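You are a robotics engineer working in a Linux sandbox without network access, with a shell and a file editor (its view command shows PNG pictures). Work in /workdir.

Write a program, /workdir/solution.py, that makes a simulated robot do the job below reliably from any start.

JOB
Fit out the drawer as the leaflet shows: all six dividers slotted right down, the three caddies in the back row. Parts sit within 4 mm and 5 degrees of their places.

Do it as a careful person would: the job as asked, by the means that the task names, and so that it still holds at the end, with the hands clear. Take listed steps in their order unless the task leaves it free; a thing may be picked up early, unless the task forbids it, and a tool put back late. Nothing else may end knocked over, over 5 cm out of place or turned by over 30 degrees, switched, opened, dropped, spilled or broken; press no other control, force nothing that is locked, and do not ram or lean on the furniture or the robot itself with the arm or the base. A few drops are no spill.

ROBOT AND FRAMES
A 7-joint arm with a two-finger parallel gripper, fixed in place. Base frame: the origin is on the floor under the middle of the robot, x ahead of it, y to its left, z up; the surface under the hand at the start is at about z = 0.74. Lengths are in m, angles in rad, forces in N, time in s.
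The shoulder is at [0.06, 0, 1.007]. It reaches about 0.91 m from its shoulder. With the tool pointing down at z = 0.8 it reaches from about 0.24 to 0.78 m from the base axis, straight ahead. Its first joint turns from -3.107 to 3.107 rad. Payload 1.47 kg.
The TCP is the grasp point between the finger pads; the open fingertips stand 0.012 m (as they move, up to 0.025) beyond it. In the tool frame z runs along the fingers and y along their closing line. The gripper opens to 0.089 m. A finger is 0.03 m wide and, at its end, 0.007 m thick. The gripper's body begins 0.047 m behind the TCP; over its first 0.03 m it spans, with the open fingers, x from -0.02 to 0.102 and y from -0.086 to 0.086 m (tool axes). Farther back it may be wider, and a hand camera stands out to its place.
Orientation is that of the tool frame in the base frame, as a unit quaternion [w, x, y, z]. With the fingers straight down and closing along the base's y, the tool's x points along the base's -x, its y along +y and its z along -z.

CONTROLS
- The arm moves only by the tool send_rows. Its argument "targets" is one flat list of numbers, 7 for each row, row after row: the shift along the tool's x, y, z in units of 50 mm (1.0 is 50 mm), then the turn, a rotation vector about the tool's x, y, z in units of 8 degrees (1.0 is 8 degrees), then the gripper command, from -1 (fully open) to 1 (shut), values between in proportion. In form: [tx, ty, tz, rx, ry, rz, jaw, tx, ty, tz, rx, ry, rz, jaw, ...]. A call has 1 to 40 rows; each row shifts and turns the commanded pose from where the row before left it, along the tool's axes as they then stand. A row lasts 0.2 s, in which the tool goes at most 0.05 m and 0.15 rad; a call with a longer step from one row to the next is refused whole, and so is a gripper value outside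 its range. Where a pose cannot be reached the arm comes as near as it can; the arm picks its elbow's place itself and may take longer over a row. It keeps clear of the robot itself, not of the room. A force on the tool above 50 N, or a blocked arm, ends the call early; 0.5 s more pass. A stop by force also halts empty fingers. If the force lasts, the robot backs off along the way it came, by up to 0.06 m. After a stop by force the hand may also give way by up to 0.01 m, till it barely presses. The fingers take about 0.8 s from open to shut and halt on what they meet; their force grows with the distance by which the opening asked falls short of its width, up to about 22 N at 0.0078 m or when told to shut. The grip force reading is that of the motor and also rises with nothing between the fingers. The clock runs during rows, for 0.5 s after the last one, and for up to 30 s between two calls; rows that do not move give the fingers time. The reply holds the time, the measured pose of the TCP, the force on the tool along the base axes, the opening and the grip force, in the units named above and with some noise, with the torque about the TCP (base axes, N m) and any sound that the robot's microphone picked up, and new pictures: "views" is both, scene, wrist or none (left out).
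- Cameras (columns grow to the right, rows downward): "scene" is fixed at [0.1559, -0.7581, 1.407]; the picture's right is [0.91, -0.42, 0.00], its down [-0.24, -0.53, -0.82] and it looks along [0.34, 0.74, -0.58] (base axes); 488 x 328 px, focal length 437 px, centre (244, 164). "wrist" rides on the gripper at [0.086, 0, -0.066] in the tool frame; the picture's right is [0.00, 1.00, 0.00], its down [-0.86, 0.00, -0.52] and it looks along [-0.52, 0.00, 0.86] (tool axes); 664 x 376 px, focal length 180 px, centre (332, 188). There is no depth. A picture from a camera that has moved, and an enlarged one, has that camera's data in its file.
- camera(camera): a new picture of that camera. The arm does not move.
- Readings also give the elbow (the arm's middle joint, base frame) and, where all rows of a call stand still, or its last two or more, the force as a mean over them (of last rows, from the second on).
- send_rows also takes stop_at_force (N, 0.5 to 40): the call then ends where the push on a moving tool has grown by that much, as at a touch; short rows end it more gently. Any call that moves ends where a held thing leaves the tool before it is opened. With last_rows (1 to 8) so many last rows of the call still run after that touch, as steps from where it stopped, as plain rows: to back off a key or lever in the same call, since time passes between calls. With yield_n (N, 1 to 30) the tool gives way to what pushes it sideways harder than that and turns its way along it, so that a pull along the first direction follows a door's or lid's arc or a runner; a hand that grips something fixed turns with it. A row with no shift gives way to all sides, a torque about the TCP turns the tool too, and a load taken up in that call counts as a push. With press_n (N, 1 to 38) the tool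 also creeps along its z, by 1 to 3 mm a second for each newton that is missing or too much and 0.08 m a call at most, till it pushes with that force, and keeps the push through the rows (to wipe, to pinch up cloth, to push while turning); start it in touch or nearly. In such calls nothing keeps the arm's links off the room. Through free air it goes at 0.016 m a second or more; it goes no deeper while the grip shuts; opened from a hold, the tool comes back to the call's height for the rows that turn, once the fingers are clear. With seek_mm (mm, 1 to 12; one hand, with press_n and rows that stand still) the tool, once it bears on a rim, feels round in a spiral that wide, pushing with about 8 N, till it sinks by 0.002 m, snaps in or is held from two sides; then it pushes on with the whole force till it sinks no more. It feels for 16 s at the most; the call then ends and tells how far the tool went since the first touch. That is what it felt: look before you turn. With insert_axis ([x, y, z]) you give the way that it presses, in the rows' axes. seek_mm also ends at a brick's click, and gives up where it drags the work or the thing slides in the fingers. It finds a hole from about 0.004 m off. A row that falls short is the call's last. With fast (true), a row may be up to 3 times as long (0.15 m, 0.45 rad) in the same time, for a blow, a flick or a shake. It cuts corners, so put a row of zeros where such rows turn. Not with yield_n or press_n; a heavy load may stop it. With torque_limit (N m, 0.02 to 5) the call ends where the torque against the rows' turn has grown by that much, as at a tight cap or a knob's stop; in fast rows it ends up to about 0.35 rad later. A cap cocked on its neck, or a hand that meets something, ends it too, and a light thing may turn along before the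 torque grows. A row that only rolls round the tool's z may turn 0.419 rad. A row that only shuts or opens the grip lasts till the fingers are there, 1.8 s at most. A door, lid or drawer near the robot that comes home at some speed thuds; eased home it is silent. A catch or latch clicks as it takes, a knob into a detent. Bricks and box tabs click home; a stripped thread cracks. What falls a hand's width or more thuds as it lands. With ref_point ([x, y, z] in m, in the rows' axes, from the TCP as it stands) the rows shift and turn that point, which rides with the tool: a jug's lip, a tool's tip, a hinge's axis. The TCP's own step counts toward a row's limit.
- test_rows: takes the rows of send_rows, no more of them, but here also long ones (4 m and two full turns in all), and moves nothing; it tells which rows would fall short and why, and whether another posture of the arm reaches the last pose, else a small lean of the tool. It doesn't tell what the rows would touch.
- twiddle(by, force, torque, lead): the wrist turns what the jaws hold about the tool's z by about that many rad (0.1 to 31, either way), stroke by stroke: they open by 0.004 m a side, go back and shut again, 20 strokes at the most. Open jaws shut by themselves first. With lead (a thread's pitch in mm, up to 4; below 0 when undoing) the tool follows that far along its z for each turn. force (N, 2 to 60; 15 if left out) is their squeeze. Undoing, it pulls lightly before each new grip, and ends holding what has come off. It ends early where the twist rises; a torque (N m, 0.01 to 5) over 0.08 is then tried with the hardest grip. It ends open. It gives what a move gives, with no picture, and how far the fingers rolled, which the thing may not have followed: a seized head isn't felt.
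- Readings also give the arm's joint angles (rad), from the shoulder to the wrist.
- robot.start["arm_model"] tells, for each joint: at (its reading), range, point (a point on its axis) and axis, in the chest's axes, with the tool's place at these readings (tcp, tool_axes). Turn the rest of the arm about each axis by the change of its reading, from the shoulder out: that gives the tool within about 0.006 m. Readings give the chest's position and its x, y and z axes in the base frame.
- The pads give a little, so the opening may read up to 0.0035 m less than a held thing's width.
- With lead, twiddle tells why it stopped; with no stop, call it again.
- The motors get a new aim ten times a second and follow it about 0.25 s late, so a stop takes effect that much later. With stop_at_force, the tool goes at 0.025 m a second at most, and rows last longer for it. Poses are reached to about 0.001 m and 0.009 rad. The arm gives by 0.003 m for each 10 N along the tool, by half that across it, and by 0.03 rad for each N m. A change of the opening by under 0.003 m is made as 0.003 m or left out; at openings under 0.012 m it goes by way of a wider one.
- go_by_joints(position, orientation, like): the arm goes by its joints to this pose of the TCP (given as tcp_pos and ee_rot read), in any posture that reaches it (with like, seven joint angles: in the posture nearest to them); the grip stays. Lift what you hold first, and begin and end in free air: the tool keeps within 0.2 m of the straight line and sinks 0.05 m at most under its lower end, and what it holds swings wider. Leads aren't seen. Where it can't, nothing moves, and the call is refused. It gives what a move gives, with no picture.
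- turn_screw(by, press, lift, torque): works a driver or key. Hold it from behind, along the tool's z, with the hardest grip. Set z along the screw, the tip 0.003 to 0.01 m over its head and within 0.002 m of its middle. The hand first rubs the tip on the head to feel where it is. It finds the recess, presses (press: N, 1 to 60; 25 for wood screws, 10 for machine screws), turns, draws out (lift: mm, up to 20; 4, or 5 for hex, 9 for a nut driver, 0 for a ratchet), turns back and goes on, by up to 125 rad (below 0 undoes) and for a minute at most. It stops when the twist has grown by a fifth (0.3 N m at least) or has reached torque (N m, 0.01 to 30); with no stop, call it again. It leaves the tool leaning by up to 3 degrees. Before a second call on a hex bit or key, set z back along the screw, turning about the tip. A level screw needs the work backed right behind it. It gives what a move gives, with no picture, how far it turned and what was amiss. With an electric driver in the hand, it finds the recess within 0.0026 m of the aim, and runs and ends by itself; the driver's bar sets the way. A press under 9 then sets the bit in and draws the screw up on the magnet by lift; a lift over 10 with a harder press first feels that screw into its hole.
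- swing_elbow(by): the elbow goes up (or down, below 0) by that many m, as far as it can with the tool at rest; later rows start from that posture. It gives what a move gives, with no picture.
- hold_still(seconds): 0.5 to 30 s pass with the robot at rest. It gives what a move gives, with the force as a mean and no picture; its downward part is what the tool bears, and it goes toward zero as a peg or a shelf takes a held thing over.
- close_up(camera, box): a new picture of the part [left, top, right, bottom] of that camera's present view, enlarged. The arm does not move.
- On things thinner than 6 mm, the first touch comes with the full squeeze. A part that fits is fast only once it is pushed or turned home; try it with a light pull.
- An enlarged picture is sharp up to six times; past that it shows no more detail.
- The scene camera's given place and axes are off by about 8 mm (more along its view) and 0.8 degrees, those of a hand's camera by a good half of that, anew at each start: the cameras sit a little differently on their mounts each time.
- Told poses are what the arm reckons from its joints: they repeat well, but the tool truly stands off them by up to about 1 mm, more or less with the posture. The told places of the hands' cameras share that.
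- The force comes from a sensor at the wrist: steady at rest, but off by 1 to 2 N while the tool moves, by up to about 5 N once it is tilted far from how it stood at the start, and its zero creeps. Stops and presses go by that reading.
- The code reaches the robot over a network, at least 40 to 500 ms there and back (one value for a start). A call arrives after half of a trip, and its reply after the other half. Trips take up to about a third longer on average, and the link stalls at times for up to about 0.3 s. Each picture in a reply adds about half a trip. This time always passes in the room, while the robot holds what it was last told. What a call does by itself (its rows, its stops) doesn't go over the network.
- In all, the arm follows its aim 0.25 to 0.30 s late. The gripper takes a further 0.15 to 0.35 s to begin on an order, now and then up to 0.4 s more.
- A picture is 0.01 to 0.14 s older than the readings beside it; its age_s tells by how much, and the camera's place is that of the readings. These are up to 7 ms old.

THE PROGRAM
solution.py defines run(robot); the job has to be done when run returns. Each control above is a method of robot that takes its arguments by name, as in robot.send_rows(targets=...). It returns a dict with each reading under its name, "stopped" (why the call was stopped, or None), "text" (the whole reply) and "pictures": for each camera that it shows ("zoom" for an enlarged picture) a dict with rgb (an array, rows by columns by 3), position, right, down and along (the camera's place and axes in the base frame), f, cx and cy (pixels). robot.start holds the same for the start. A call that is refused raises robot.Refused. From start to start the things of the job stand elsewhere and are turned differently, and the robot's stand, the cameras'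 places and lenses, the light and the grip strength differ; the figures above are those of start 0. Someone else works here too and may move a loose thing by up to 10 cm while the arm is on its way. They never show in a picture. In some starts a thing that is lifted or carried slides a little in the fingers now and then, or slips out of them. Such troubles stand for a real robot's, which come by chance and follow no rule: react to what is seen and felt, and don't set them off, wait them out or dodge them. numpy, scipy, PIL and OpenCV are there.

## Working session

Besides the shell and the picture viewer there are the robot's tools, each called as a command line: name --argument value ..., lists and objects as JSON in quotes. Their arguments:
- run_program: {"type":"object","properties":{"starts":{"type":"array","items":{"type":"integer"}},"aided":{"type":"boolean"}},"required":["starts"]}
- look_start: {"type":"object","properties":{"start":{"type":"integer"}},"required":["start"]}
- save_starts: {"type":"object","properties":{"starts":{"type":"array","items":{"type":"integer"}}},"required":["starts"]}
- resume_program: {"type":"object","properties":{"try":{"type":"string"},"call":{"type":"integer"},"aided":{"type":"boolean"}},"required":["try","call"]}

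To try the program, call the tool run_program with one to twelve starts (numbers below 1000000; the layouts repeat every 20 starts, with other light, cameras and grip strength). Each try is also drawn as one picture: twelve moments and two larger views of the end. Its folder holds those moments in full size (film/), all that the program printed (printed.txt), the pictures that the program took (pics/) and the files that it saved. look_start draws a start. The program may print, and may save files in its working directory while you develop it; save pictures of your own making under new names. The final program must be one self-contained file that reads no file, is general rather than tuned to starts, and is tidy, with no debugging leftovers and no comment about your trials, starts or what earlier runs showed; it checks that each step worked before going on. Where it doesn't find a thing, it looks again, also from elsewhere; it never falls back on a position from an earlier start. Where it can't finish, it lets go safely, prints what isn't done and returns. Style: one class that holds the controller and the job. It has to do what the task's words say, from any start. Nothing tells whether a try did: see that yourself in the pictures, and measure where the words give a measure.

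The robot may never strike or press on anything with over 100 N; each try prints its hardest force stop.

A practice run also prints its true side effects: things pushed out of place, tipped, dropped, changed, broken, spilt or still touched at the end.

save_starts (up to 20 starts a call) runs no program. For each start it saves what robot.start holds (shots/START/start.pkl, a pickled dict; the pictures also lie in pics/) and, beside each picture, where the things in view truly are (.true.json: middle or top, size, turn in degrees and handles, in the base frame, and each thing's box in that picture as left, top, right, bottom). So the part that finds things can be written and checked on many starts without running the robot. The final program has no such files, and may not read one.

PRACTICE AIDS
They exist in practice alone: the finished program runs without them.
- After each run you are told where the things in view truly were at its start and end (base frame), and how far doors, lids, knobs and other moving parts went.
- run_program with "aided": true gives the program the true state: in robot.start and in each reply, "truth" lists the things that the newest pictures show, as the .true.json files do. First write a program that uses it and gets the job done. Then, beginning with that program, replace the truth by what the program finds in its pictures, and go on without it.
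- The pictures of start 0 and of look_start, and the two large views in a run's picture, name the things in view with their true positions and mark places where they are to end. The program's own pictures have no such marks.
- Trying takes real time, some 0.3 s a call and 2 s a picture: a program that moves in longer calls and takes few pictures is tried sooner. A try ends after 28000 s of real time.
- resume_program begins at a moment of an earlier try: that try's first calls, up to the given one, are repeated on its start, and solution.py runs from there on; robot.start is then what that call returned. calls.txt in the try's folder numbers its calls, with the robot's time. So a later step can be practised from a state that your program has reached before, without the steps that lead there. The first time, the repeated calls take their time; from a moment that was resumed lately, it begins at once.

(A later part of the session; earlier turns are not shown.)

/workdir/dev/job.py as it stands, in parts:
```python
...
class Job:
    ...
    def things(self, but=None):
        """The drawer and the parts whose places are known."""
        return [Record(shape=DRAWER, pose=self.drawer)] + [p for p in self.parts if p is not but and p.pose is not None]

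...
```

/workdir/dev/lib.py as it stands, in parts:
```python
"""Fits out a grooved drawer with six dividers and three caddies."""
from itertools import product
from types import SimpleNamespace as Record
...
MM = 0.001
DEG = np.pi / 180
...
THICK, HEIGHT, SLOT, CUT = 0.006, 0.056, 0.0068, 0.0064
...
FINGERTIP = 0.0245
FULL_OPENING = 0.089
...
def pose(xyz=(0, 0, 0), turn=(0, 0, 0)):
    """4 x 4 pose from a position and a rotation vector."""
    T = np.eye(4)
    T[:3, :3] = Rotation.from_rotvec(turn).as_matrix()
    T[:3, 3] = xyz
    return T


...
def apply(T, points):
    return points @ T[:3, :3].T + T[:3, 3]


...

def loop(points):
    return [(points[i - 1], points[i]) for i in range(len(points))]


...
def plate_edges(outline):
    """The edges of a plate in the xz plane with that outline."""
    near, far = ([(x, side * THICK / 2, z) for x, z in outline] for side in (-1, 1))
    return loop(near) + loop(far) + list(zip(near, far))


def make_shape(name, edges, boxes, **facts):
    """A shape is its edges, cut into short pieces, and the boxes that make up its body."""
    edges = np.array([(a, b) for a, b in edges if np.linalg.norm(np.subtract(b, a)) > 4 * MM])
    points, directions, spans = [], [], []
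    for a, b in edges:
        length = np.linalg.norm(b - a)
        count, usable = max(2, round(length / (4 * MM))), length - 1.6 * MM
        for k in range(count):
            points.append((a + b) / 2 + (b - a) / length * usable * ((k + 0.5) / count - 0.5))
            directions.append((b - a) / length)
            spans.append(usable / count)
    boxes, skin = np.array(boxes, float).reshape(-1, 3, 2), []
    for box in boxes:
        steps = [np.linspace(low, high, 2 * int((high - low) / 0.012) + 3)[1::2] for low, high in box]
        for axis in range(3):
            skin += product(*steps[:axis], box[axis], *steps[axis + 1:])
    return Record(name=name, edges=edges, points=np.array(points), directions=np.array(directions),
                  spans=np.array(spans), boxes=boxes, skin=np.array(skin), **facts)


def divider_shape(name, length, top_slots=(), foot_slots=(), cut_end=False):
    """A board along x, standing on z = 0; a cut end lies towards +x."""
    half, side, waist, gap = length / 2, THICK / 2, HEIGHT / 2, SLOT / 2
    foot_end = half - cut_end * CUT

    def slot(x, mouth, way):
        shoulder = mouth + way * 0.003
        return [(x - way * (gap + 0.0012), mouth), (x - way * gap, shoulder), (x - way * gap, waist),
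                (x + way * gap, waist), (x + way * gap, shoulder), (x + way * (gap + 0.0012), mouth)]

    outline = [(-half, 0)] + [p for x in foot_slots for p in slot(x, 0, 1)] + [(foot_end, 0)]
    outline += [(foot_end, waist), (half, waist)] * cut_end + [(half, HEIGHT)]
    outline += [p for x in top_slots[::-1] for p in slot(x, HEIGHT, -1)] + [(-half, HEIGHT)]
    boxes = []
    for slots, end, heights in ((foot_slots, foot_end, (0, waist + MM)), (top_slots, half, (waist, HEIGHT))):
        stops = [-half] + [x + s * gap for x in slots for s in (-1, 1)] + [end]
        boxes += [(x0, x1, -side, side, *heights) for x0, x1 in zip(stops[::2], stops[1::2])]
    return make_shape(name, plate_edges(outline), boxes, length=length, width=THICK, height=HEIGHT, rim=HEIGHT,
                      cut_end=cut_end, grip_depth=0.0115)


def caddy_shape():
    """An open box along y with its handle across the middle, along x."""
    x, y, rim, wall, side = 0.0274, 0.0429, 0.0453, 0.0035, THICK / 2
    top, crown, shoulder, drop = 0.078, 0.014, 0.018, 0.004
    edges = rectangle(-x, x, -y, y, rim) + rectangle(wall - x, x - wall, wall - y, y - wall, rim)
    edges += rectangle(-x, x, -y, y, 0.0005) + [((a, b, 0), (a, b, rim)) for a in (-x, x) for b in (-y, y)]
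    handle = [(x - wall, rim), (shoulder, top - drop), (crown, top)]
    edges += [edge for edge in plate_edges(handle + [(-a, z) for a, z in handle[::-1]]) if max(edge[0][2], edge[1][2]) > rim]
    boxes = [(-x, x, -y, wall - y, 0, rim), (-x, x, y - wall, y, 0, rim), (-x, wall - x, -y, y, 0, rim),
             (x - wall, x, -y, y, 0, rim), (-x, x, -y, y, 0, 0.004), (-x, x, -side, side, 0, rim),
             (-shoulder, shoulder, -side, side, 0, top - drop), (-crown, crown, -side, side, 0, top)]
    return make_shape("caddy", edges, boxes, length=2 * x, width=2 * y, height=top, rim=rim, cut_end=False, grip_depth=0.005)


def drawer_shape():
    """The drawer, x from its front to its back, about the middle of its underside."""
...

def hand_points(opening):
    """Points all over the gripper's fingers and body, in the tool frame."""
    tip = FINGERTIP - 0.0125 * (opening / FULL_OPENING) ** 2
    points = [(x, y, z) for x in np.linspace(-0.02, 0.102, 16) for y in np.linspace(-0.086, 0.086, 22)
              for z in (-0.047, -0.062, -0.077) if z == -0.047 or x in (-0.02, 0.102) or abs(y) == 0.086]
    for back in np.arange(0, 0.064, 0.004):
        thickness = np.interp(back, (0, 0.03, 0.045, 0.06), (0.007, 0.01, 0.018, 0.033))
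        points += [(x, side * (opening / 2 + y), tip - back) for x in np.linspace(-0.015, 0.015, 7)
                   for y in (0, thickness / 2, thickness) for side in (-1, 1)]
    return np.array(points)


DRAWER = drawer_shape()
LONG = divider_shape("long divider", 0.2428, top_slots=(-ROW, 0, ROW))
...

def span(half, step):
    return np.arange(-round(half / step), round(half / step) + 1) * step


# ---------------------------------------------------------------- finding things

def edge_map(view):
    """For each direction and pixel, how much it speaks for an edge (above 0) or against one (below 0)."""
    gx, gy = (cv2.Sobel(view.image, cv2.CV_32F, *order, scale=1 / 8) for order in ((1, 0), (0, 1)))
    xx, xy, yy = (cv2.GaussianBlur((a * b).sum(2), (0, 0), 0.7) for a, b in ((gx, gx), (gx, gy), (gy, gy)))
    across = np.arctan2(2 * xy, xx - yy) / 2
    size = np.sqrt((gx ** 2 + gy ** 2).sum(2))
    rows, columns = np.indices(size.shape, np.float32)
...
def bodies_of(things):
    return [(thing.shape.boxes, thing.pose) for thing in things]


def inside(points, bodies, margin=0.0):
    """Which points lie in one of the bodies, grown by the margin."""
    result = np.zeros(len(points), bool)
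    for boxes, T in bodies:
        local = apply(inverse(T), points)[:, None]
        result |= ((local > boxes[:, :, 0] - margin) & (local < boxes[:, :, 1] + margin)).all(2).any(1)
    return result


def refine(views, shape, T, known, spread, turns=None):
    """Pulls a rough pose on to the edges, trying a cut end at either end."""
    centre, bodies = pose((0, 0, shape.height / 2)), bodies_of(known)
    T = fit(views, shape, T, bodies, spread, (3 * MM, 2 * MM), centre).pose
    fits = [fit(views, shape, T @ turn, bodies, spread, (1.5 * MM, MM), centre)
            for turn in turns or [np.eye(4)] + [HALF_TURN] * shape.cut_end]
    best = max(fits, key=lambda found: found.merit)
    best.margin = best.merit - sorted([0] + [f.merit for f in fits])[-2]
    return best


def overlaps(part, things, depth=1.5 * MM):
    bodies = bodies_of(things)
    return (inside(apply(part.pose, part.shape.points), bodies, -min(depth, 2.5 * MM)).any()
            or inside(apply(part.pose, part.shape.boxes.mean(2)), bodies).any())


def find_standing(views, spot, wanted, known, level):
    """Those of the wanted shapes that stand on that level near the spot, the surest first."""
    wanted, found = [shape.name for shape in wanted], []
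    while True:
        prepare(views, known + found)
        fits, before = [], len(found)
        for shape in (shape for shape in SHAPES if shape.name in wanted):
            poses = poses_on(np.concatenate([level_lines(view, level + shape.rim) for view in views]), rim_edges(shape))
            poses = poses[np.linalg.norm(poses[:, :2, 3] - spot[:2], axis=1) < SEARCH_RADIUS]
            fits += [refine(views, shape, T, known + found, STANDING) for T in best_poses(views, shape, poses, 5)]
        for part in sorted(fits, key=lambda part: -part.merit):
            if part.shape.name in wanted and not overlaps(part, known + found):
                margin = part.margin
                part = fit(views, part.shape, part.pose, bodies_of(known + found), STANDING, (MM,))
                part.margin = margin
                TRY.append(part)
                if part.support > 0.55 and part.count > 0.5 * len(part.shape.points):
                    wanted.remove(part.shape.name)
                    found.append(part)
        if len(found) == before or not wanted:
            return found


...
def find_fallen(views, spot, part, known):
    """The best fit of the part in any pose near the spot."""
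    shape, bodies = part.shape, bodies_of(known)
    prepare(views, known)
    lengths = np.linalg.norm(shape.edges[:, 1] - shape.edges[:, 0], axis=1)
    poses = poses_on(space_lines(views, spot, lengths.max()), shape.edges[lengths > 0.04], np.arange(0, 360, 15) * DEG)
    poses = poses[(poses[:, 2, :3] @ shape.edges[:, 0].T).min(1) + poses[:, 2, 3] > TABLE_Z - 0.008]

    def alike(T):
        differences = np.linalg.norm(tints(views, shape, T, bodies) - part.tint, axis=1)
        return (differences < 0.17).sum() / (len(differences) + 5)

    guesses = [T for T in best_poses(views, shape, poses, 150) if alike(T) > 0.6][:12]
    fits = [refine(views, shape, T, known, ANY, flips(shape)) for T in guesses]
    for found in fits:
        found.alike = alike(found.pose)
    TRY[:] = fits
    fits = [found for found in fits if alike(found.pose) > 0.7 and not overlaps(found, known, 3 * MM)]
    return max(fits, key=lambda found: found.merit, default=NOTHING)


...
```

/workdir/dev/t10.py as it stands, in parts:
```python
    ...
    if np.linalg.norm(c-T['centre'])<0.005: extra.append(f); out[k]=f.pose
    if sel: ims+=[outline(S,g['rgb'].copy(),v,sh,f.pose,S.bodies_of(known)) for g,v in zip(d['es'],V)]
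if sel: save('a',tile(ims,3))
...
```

View /workdir/v/a.png

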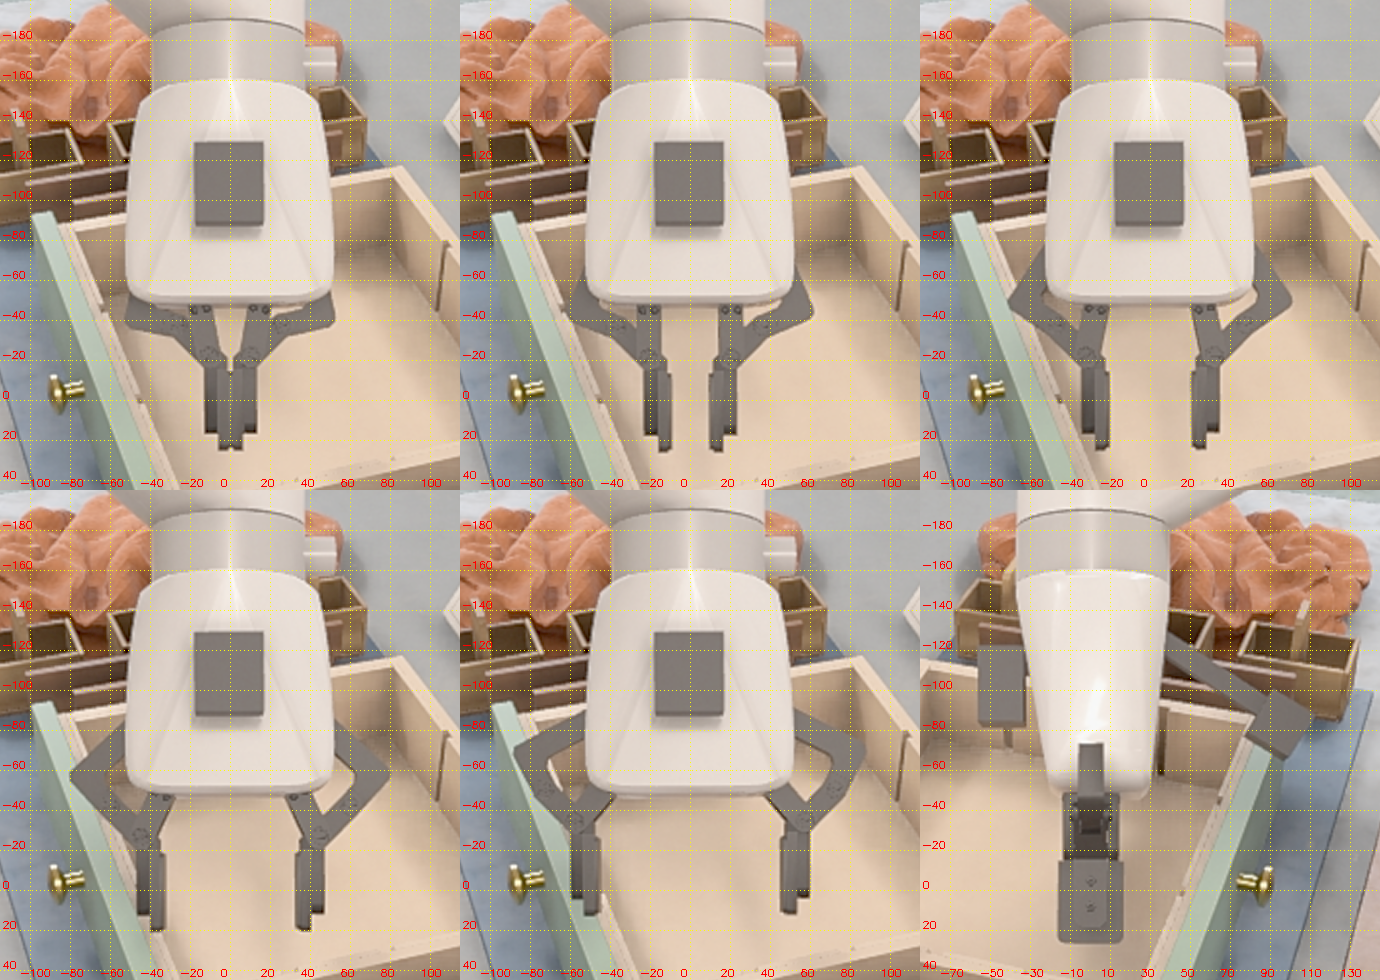

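```bash
cd /workdir/dev; python - <<'EOF'
s=open('lib.py').read()
a=s.index("def hand_points(opening):"); b=s.index("DRAWER = drawer_shape()")
s=s[:a]+'''def fingertip(opening):
    """How far the fingertips stand beyond the TCP."""
    return np.interp(opening, (0.035, 0.05, 0.064, FULL_OPENING), (FINGERTIP, 0.0227, 0.0195, 0.012))


@lru_cache
def hand_points(opening):
    """Points all over the fingers, their links, the gripper's body, its camera and the wrist, in the tool frame."""
    gap, tip = opening / 2, fingertip(opening)
    boxes = [(-0.028, 0.028, -0.052, 0.052, -0.1, -0.047), (-0.038, 0.038, -0.052, 0.052, -0.19, -0.1),
             (-0.057, -0.03, -0.018, 0.018, -0.123, -0.081), (0.04, 0.08, -0.02, 0.02, -0.125, -0.085),
             (0.077, 0.113, -0.025, 0.025, -0.1, -0.064), (-0.05, 0.05, -0.05, 0.05, -0.29, -0.19)]
    points = [surface(box, 0.008 if box[4] > -0.15 else 0.03) for box in boxes]
    links = np.linspace((0.016, 0.045), (0.052 - 1.1 * opening ** 2, 0.062 + 0.22 * opening), 8)
    finger = [surface(box, 0.005) for box in ((-0.015, 0.015, 0, 0.0065, -0.008, 0), (-0.015, 0.015, 0, 0.0135, -0.045, -0.008))]
    finger += [np.array([(x, y, -back - up) for x in (-0.007, 0, 0.007) for y, back in links for up in (0, 0.008)])]
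    points += [(np.concatenate(finger) + (0, gap, tip)) * (1, side, 1) for side in (-1, 1)]
    return np.concatenate(points)


@lru_cache
def holds_on(pinches):
    """Ways to grip a shape whose pinches are boxes, each with the axis across which it may be squeezed."""
    holds, axes = [], np.eye(3)
    pad = np.array(list(product(np.linspace(-0.0125, 0.0125, 6), (0,), -np.arange(0.001, 0.037, 0.002))))
    for box, axis in pinches:
        box = np.reshape(box, (3, 2))
        size = box[:, 1] - box[:, 0]
        for (normal, along), side in product(permutations({0, 1, 2} - {axis}), (0, 1)):
            depths = (0.034, 0.022, 0.015) + (0.0045,) * int(size[normal] < 0.01)
            for shift, angle, depth, flip in product(span(size[along] / 2, 0.018), span(60 * DEG, 15 * DEG), depths, (-1, 1)):
                y, z = flip * axes[axis], Rotation.from_rotvec(angle * axes[axis]).apply(axes[normal] * (1 - 2 * side))
                entry = box.mean(1) + shift * axes[along] + (side - 0.5) * size * axes[normal]
                grasp = pose(entry + (depth - fingertip(size[axis])) * z)
                grasp[:3, :3] = np.c_[np.cross(y, z), y, z]
                touch = apply(grasp, pad + (0, 0, fingertip(size[axis])))
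                area = ((touch > box[:, 0]) & (touch < box[:, 1])).all(1).sum() * 1e-5
                if area > min(3e-4, 0.019 * size[normal]):
                    cost = 400 * abs(entry[0]) + 600 * (0.034 - depth) - 2e4 * area + 25 * (size[axis] > 0.08)
                    holds.append(Record(grasp=grasp, width=size[axis], depth=depth, cost=cost))
    return holds


'''+s[b:]
# move span up, add surface
a=s.index("def span(half, step):"); b=s.index("# ---------------------------------------------------------------- finding things")
s=s[:a]+s[b:]
s=s.replace('''def loop(points):''','''def span(half, step):
    return np.arange(-round(half / step), round(half / step) + 1) * step


def surface(box, step, inset=False):
    """Points about a step apart on the faces of a box; inset keeps them off its edges."""
    limits = np.reshape(box, (3, 2))
    grids = [np.linspace(low, high, 2 * int((high - low) / step) + 3)[inset::2] for low, high in limits]
    return np.array([point for k in range(3) for point in product(*grids[:k], limits[k], *grids[k + 1:])])


def loop(points):''')
a=s.index("    boxes, skin = np.array(boxes"); b=s.index("    return Record(name=name, edges=edges")
s=s[:a]+"    boxes = np.array(boxes, float).reshape(-1, 3, 2)\n    skin = np.concatenate([surface(box, 0.012, inset=True) for box in boxes])\n"+s[b:]
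s=s.replace("skin=np.array(skin)","skin=skin")
s=s.replace("from itertools import product","from functools import lru_cache\nfrom itertools import permutations, product")
s=s.replace('''    return make_shape(name, plate_edges(outline), boxes, length=length, width=THICK, height=HEIGHT, rim=HEIGHT,
                      cut_end=cut_end, grip_depth=0.0115)''','''    whole = (-half, half, -side, side, 0, HEIGHT)
    return make_shape(name, plate_edges(outline), boxes, length=length, height=HEIGHT, rim=HEIGHT, cut_end=cut_end,
                      grip_depth=0.0115, pinches=((whole, 1), (whole, 2)))''')
s=s.replace('''    return make_shape("caddy", edges, boxes, length=2 * x, width=2 * y, height=top, rim=rim, cut_end=False, grip_depth=0.005)''','''    body, grip = (-x, x, -y, y, 0, rim), (-shoulder, shoulder, -side, side, rim, top)
    return make_shape("caddy", edges, boxes, length=2 * x, height=top, rim=rim, cut_end=False, grip_depth=0.005,
                      pinches=((grip, 1), (body, 0), (body, 1)))''')
a=s.index("def inside(points"); b=s.index("def refine(")
s=s[:a]+'''def inside(points, bodies, margin=0.0):
    """Which points lie in one of the bodies, grown by the margin."""
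    result = np.zeros(len(points), bool)
    for boxes, T in bodies:
        local, low, high = (points - T[:3, 3]) @ T[:3, :3], boxes[:, :, 0] - margin, boxes[:, :, 1] + margin
        near = ((local > low.min(0)) & (local < high.max(0))).all(1)
        result[near] |= ((local[near, None] > low) & (local[near, None] < high)).all(2).any(1)
    return result


def heights(shape, T):
    return apply(T, shape.edges[:, 0])[:, 2]


def tilt_of(T):
    return np.arccos(np.clip(T[..., 2, 2], -1, 1))


'''+s[b:]
a=s.index("def overlaps("); b=s.index("def find_standing(")
s=s[:a]+'''def overlaps(part, things):
    """Whether the part would have to share its room with one of the things."""
    return inside(apply(part.pose, part.shape.skin), bodies_of(things), 0.5 * MM).mean() > 0.2


'''+s[b:]
s=s.replace("if alike(T) > 0.6][:12]","if alike(T) > 0.5][:12]").replace("alike(found.pose) > 0.7 and not overlaps(found, known, 3 * MM)","alike(found.pose) > 0.55 and not overlaps(found, known)")
open('lib.py','w').write(s)
EOF
python t10.py | cut -c1-100 | awk '{printf "%s | ", $0} NR%2==0 {print ""}' | sed 's/  */ /g'; cat t3.py | head -30
```

```text
0 short 0.87 268 m201 next0 flip76 a0.94 err [ 0. 0. -0.] tilt 98 98 5s | 1 caddy 0.86 474 m354 next28 flip354 a0.91 err [ 0. 0. -1.] tilt 0 0 9s | 
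2 caddy 0.78 197 m118 next79 flip118 a0.99 err [-1. -0. -1.] tilt 92 90 9s | 3 long d 0.67 324 m144 next153 flip13 a0.75 err [-15. -26. 57.] tilt 16 21 7s | 
4 short 0.96 294 m271 next0 flip83 a0.95 err [1. 0. 1.] tilt 91 90 5s | 5 caddy 0.85 577 m417 next69 flip417 a0.84 err [ 1. 0. -0.] tilt 12 12 10s | 
6 long d 0.89 511 m407 next218 flip158 a0.98 err [ 0. 0. -0.] tilt 14 14 7s | 7 short 0.94 210 m186 next27 flip82 a0.91 err [-0. 1. -0.] tilt 22 22 5s | 
8 caddy 0.85 546 m396 next29 flip396 a0.90 err [0. 1. 0.] tilt 0 0 10s | 9 middle 0.89 551 m439 next0 flip214 a0.70 err [ 0. 0. -0.] tilt 110 110 7s | 
10 short 0.93 189 m163 next89 flip12 a0.96 err [ 0. 1. -0.] tilt 1 0 4s | 11 caddy 0.79 526 m325 next77 flip325 a0.90 err [-0. 0. -0.] tilt 29 29 11s | 
12 full-w 0.80 610 m388 next0 flip139 a0.97 err [-1. 1. -1.] tilt 91 90 9s | 13 short 0.73 201 m106 next20 flip51 a0.97 err [-1. 1. -1.] tilt 90 90 5s | 
14 caddy 0.70 379 m184 next66 flip184 a0.90 err [-2. 2. -1.] tilt 55 55 11s | 15 long d 0.92 601 m505 next306 flip212 a0.99 err [-1. 1. -1.] tilt 0 0 8s | 
16 short divider none [(278, np.float64(0.96)), (276, np.float64(0.96)), (274, np.float64(0.96)), (2 | 17 caddy 0.81 429 m281 next37 flip281 a0.91 err [-1. 1. -1.] tilt 37 36 10s | 
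18 short 0.97 310 m290 next0 flip111 a0.95 err [-1. 0. -0.] tilt 17 17 6s | 19 caddy 0.92 621 m520 next237 flip520 a0.89 err [-1. 0. -1.] tilt 0 0 10s | 
20 caddy 0.81 340 m223 next89 flip223 a0.82 err [ 0. -0. -2.] tilt 94 94 9s | 21 full-w 0.95 806 m721 next0 flip291 a0.97 err [ 0. -0. -0.] tilt 89 89 9s | 
22 short 0.85 273 m196 next0 flip86 a0.97 err [ 1. -0. -1.] tilt 86 86 5s | 23 caddy 0.82 388 m258 next227 flip258 a0.81 err [ 0. -1. -1.] tilt 93 93 11s | 
24 long d 0.93 569 m487 next348 flip194 a0.99 err [-1. -0. -0.] tilt 0 0 9s | 25 short 0.87 262 m198 next0 flip49 a0.97 err [-1. 0. -1.] tilt 21 21 6s | 
26 caddy 0.75 346 m192 next238 flip192 a0.89 err [-0. 0. -1.] tilt 90 90 10s | 27 full-w 0.93 652 m565 next187 flip275 a0.98 err [ 0. 1. -1.] tilt 90 90 10s | 
28 short 0.65 100 m42 next39 flip3 a0.80 err [ -0. 151. 42.] tilt 60 90 6s | 29 caddy 0.81 512 m334 next81 flip334 a0.86 err [ 0. 0. -1.] tilt 17 17 9s | 
30 short 0.90 262 m210 next91 flip64 a0.97 err [-1. -1. 0.] tilt 23 23 5s | 31 caddy 0.87 599 m448 next228 flip448 a0.88 err [-0. -1. -1.] tilt 0 0 11s | 
32 caddy 0.82 509 m346 next30 flip346 a0.81 err [-0. -1. -1.] tilt 0 0 11s | 33 caddy 0.78 276 m167 next86 flip167 a0.89 err [ 0. -1. -1.] tilt 90 90 10s | 
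from data import *
import os
def calibrated(s):
    L=load(f'016_start{s}'); f=f'/tmp/cal{s}.pkl'
    if not os.path.exists(f):
        V=[view(e,np.eye(4)) for e in L[:5]+L[10:11]]; pickle.dump(S.solve_mount(V,[S.spot_drawer(v) for v in V]),open(f,'wb'))
    m,D,q=pickle.load(open(f,'rb'))
    for e in L: e['mount']=m
    return L,D
if __name__=='__main__':
  for s in map(int,sys.argv[2:]):
    L,D=calibrated(s); k=int(sys.argv[1])
    tp=true_parts([t for e in L[4:5]+L[10:11] for t in e['truth']])
    known=[S.Record(shape=S.DRAWER,pose=D)]; wanted=[sh for sh,_ in S.STEPS]
    for side in (0,1):
        V=[view(e) for e in L[4+6*side+k:10+6*side:2]]
        t=time.time(); S.TRY.clear()
        F=S.find_standing(V,S.apply(D,np.array((0,0.235*(1-2*side),0))),wanted,known,D[2,3])
        def err(f):
            c=[(S.untwist(S.inverse(T)@f.pose)) for sh,T in tp if sh is f.shape]; e=min(c,key=lambda e:np.hypot(*e[:2]))
            return '%s %.1f%s %.2f/%d%s'%(f.shape.name[:3],np.hypot(*e[:2])*1000,'F' if f.shape.cut_end and abs(e[5])>1 else '',f.support,f.count,' m%d'%f.margin if f.shape.cut_end else '')
        R=[p for p in S.TRY if all(p is not f for f in F) and p.count>40]
        print(s,side,'%.0fs'%(time.time()-t),' | '.join(map(err,F)),' REJ',R and err(max(R,key=lambda p:p.support)))
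        known+=F
        for f in F: wanted.pop([w.name for w in wanted].index(f.shape.name))
```

```bash
cd /workdir/dev; python - <<'EOF'
s=open('lib.py').read()
s=s.replace("    return inside(apply(part.pose, part.shape.skin), bodies_of(things), 0.5 * MM).mean() > 0.2","    return inside(apply(part.pose, part.shape.core), bodies_of(things)).mean() > 0.12")
s=s.replace('''def surface(box, step, inset=False):
    """Points about a step apart on the faces of a box; inset keeps them off its edges."""
    limits = np.reshape(box, (3, 2))
    grids = [np.linspace(low, high, 2 * int((high - low) / step) + 3)[inset::2] for low, high in limits]
    return np.array([point for k in range(3) for point in product(*grids[:k], limits[k], *grids[k + 1:])])
''','''def grids_in(limits, step, inset):
    """For each pair of limits, values about a step apart; inset keeps them off the limits."""
    return [np.linspace(low, high, 2 * int((high - low) / step) + 3)[inset::2] for low, high in limits]


def surface(box, step, inset=False):
    """Points on the faces of a box."""
    limits = np.reshape(box, (3, 2))
    grids = grids_in(limits, step, inset)
    return np.array([point for k in range(3) for point in product(*grids[:k], limits[k], *grids[k + 1:])])
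''')
s=s.replace("for box in boxes])\n    return Record(name=name","for box in boxes])\n    core = np.array([point for box in boxes for point in product(*grids_in(box, 0.012, inset=True))])\n    return Record(name=name").replace("skin=skin","skin=skin, core=core")
open('lib.py','w').write(s)
EOF
sed -i 's/    if sel: ims+=/    if sel: print([(int(g.merit),round(g.support,2),round(float(g.alike),2),np.round((S.apply(g.pose,np.array((0,0,sh.height\/2)))-T["centre"])*1000).tolist()) for g in S.TRY])\n    if sel: ims+=/' t10.py; python t10.py 3 16; python -c "
import cv2; im=cv2.imread('../v/a.png'); cv2.imwrite('../v/a.png',im[:376])"; python t3.py 0 0 3 7 | cut -c1-170
```

```text
3 long d 0.67 324 m144 next153 flip13 a0.75 err [-15. -26.  57.] tilt 16 21 9s
[(118, np.float64(0.59), 0.69, [12.0, 1.0, 57.0]), (129, np.float64(0.62), 0.74, [5.0, -6.0, 57.0]), (131, np.float64(0.63), 0.74, [5.0, -6.0, 57.0]), (144, np.float64(0.67), 0.75, [-15.0, -26.0, 57.0]), (120, np.float64(0.59), 0.64, [27.0, 16.0, 57.0]), (153, np.float64(0.84), 0.54, [11.0, -11.0, -0.0]), (127, np.float64(0.62), 0.74, [3.0, -8.0, 57.0]), (126, np.float64(0.61), 0.7, [10.0, -1.0, 57.0]), (122, np.float64(0.58), 0.67, [17.0, 6.0, 57.0]), (114, np.float64(0.7), 0.53, [10.0, -11.0, 1.0]), (123, np.float64(0.66), 0.58, [22.0, 0.0, 2.0]), (114, np.float64(0.61), 0.51, [30.0, -9.0, 9.0])]
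16 short  0.98 292 m278 next0 flip131 a0.96 err [-0.  1. -1.] tilt 91 90 5s
[(278, np.float64(0.98), 0.96, [-0.0, 1.0, -1.0]), (276, np.float64(0.98), 0.96, [-0.0, 1.0, -1.0]), (274, np.float64(0.98), 0.96, [-0.0, 1.0, -1.0]), (274, np.float64(0.97), 0.96, [-0.0, 1.0, -1.0]), (237, np.float64(0.95), 0.96, [-0.0, 1.0, -1.0]), (274, np.float64(0.98), 0.96, [-0.0, 1.0, -1.0]), (272, np.float64(0.98), 0.96, [-0.0, 1.0, -1.0]), (147, np.float64(0.8), 0.96, [4.0, -4.0, -1.0]), (272, np.float64(0.98), 0.96, [-0.0, 1.0, -1.0]), (148, np.float64(0.81), 0.96, [4.0, -4.0, -1.0]), (209, np.float64(0.93), 0.97, [-0.0, 1.0, -1.0]), (272, np.float64(0.98), 0.96, [-0.0, 1.0, -1.0])]
0 0 6s ful 1.5 0.95/546 | lon 0.7 0.86/573 | lon 0.8 0.87/607  REJ sho 579.0F 0.43/130 m4
0 1 3s cad 0.6 0.88/600 | cad 0.9 0.89/463 | mid 0.5 0.90/371 m73 | cad 0.7 0.83/425 | sho 0.7 0.90/267 m69 | sho 0.5 0.88/222 m55  REJ []
3 0 4s ful 0.5 0.89/567 | lon 1.1 0.81/555 | lon 1.6 0.85/624  REJ sho 576.9F 0.41/129 m3
3 1 3s cad 0.6 0.90/621 | cad 0.9 0.83/458 | mid 1.4 0.85/366 m52 | cad 0.6 0.79/351 | sho 1.8 0.83/247 m44 | sho 1.8 0.78/167 m16  REJ []
7 0 3s ful 0.7 0.91/537 | lon 0.5 0.86/597 | lon 0.8 0.85/560  REJ mid 479.0 0.36/162 m3
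7 1 3s cad 0.3 0.89/606 | cad 0.7 0.81/483 | mid 0.7 0.86/367 m60 | cad 0.4 0.80/419 | sho 0.7 0.89/266 m69 | sho 0.8 0.80/221 m51  REJ []
```

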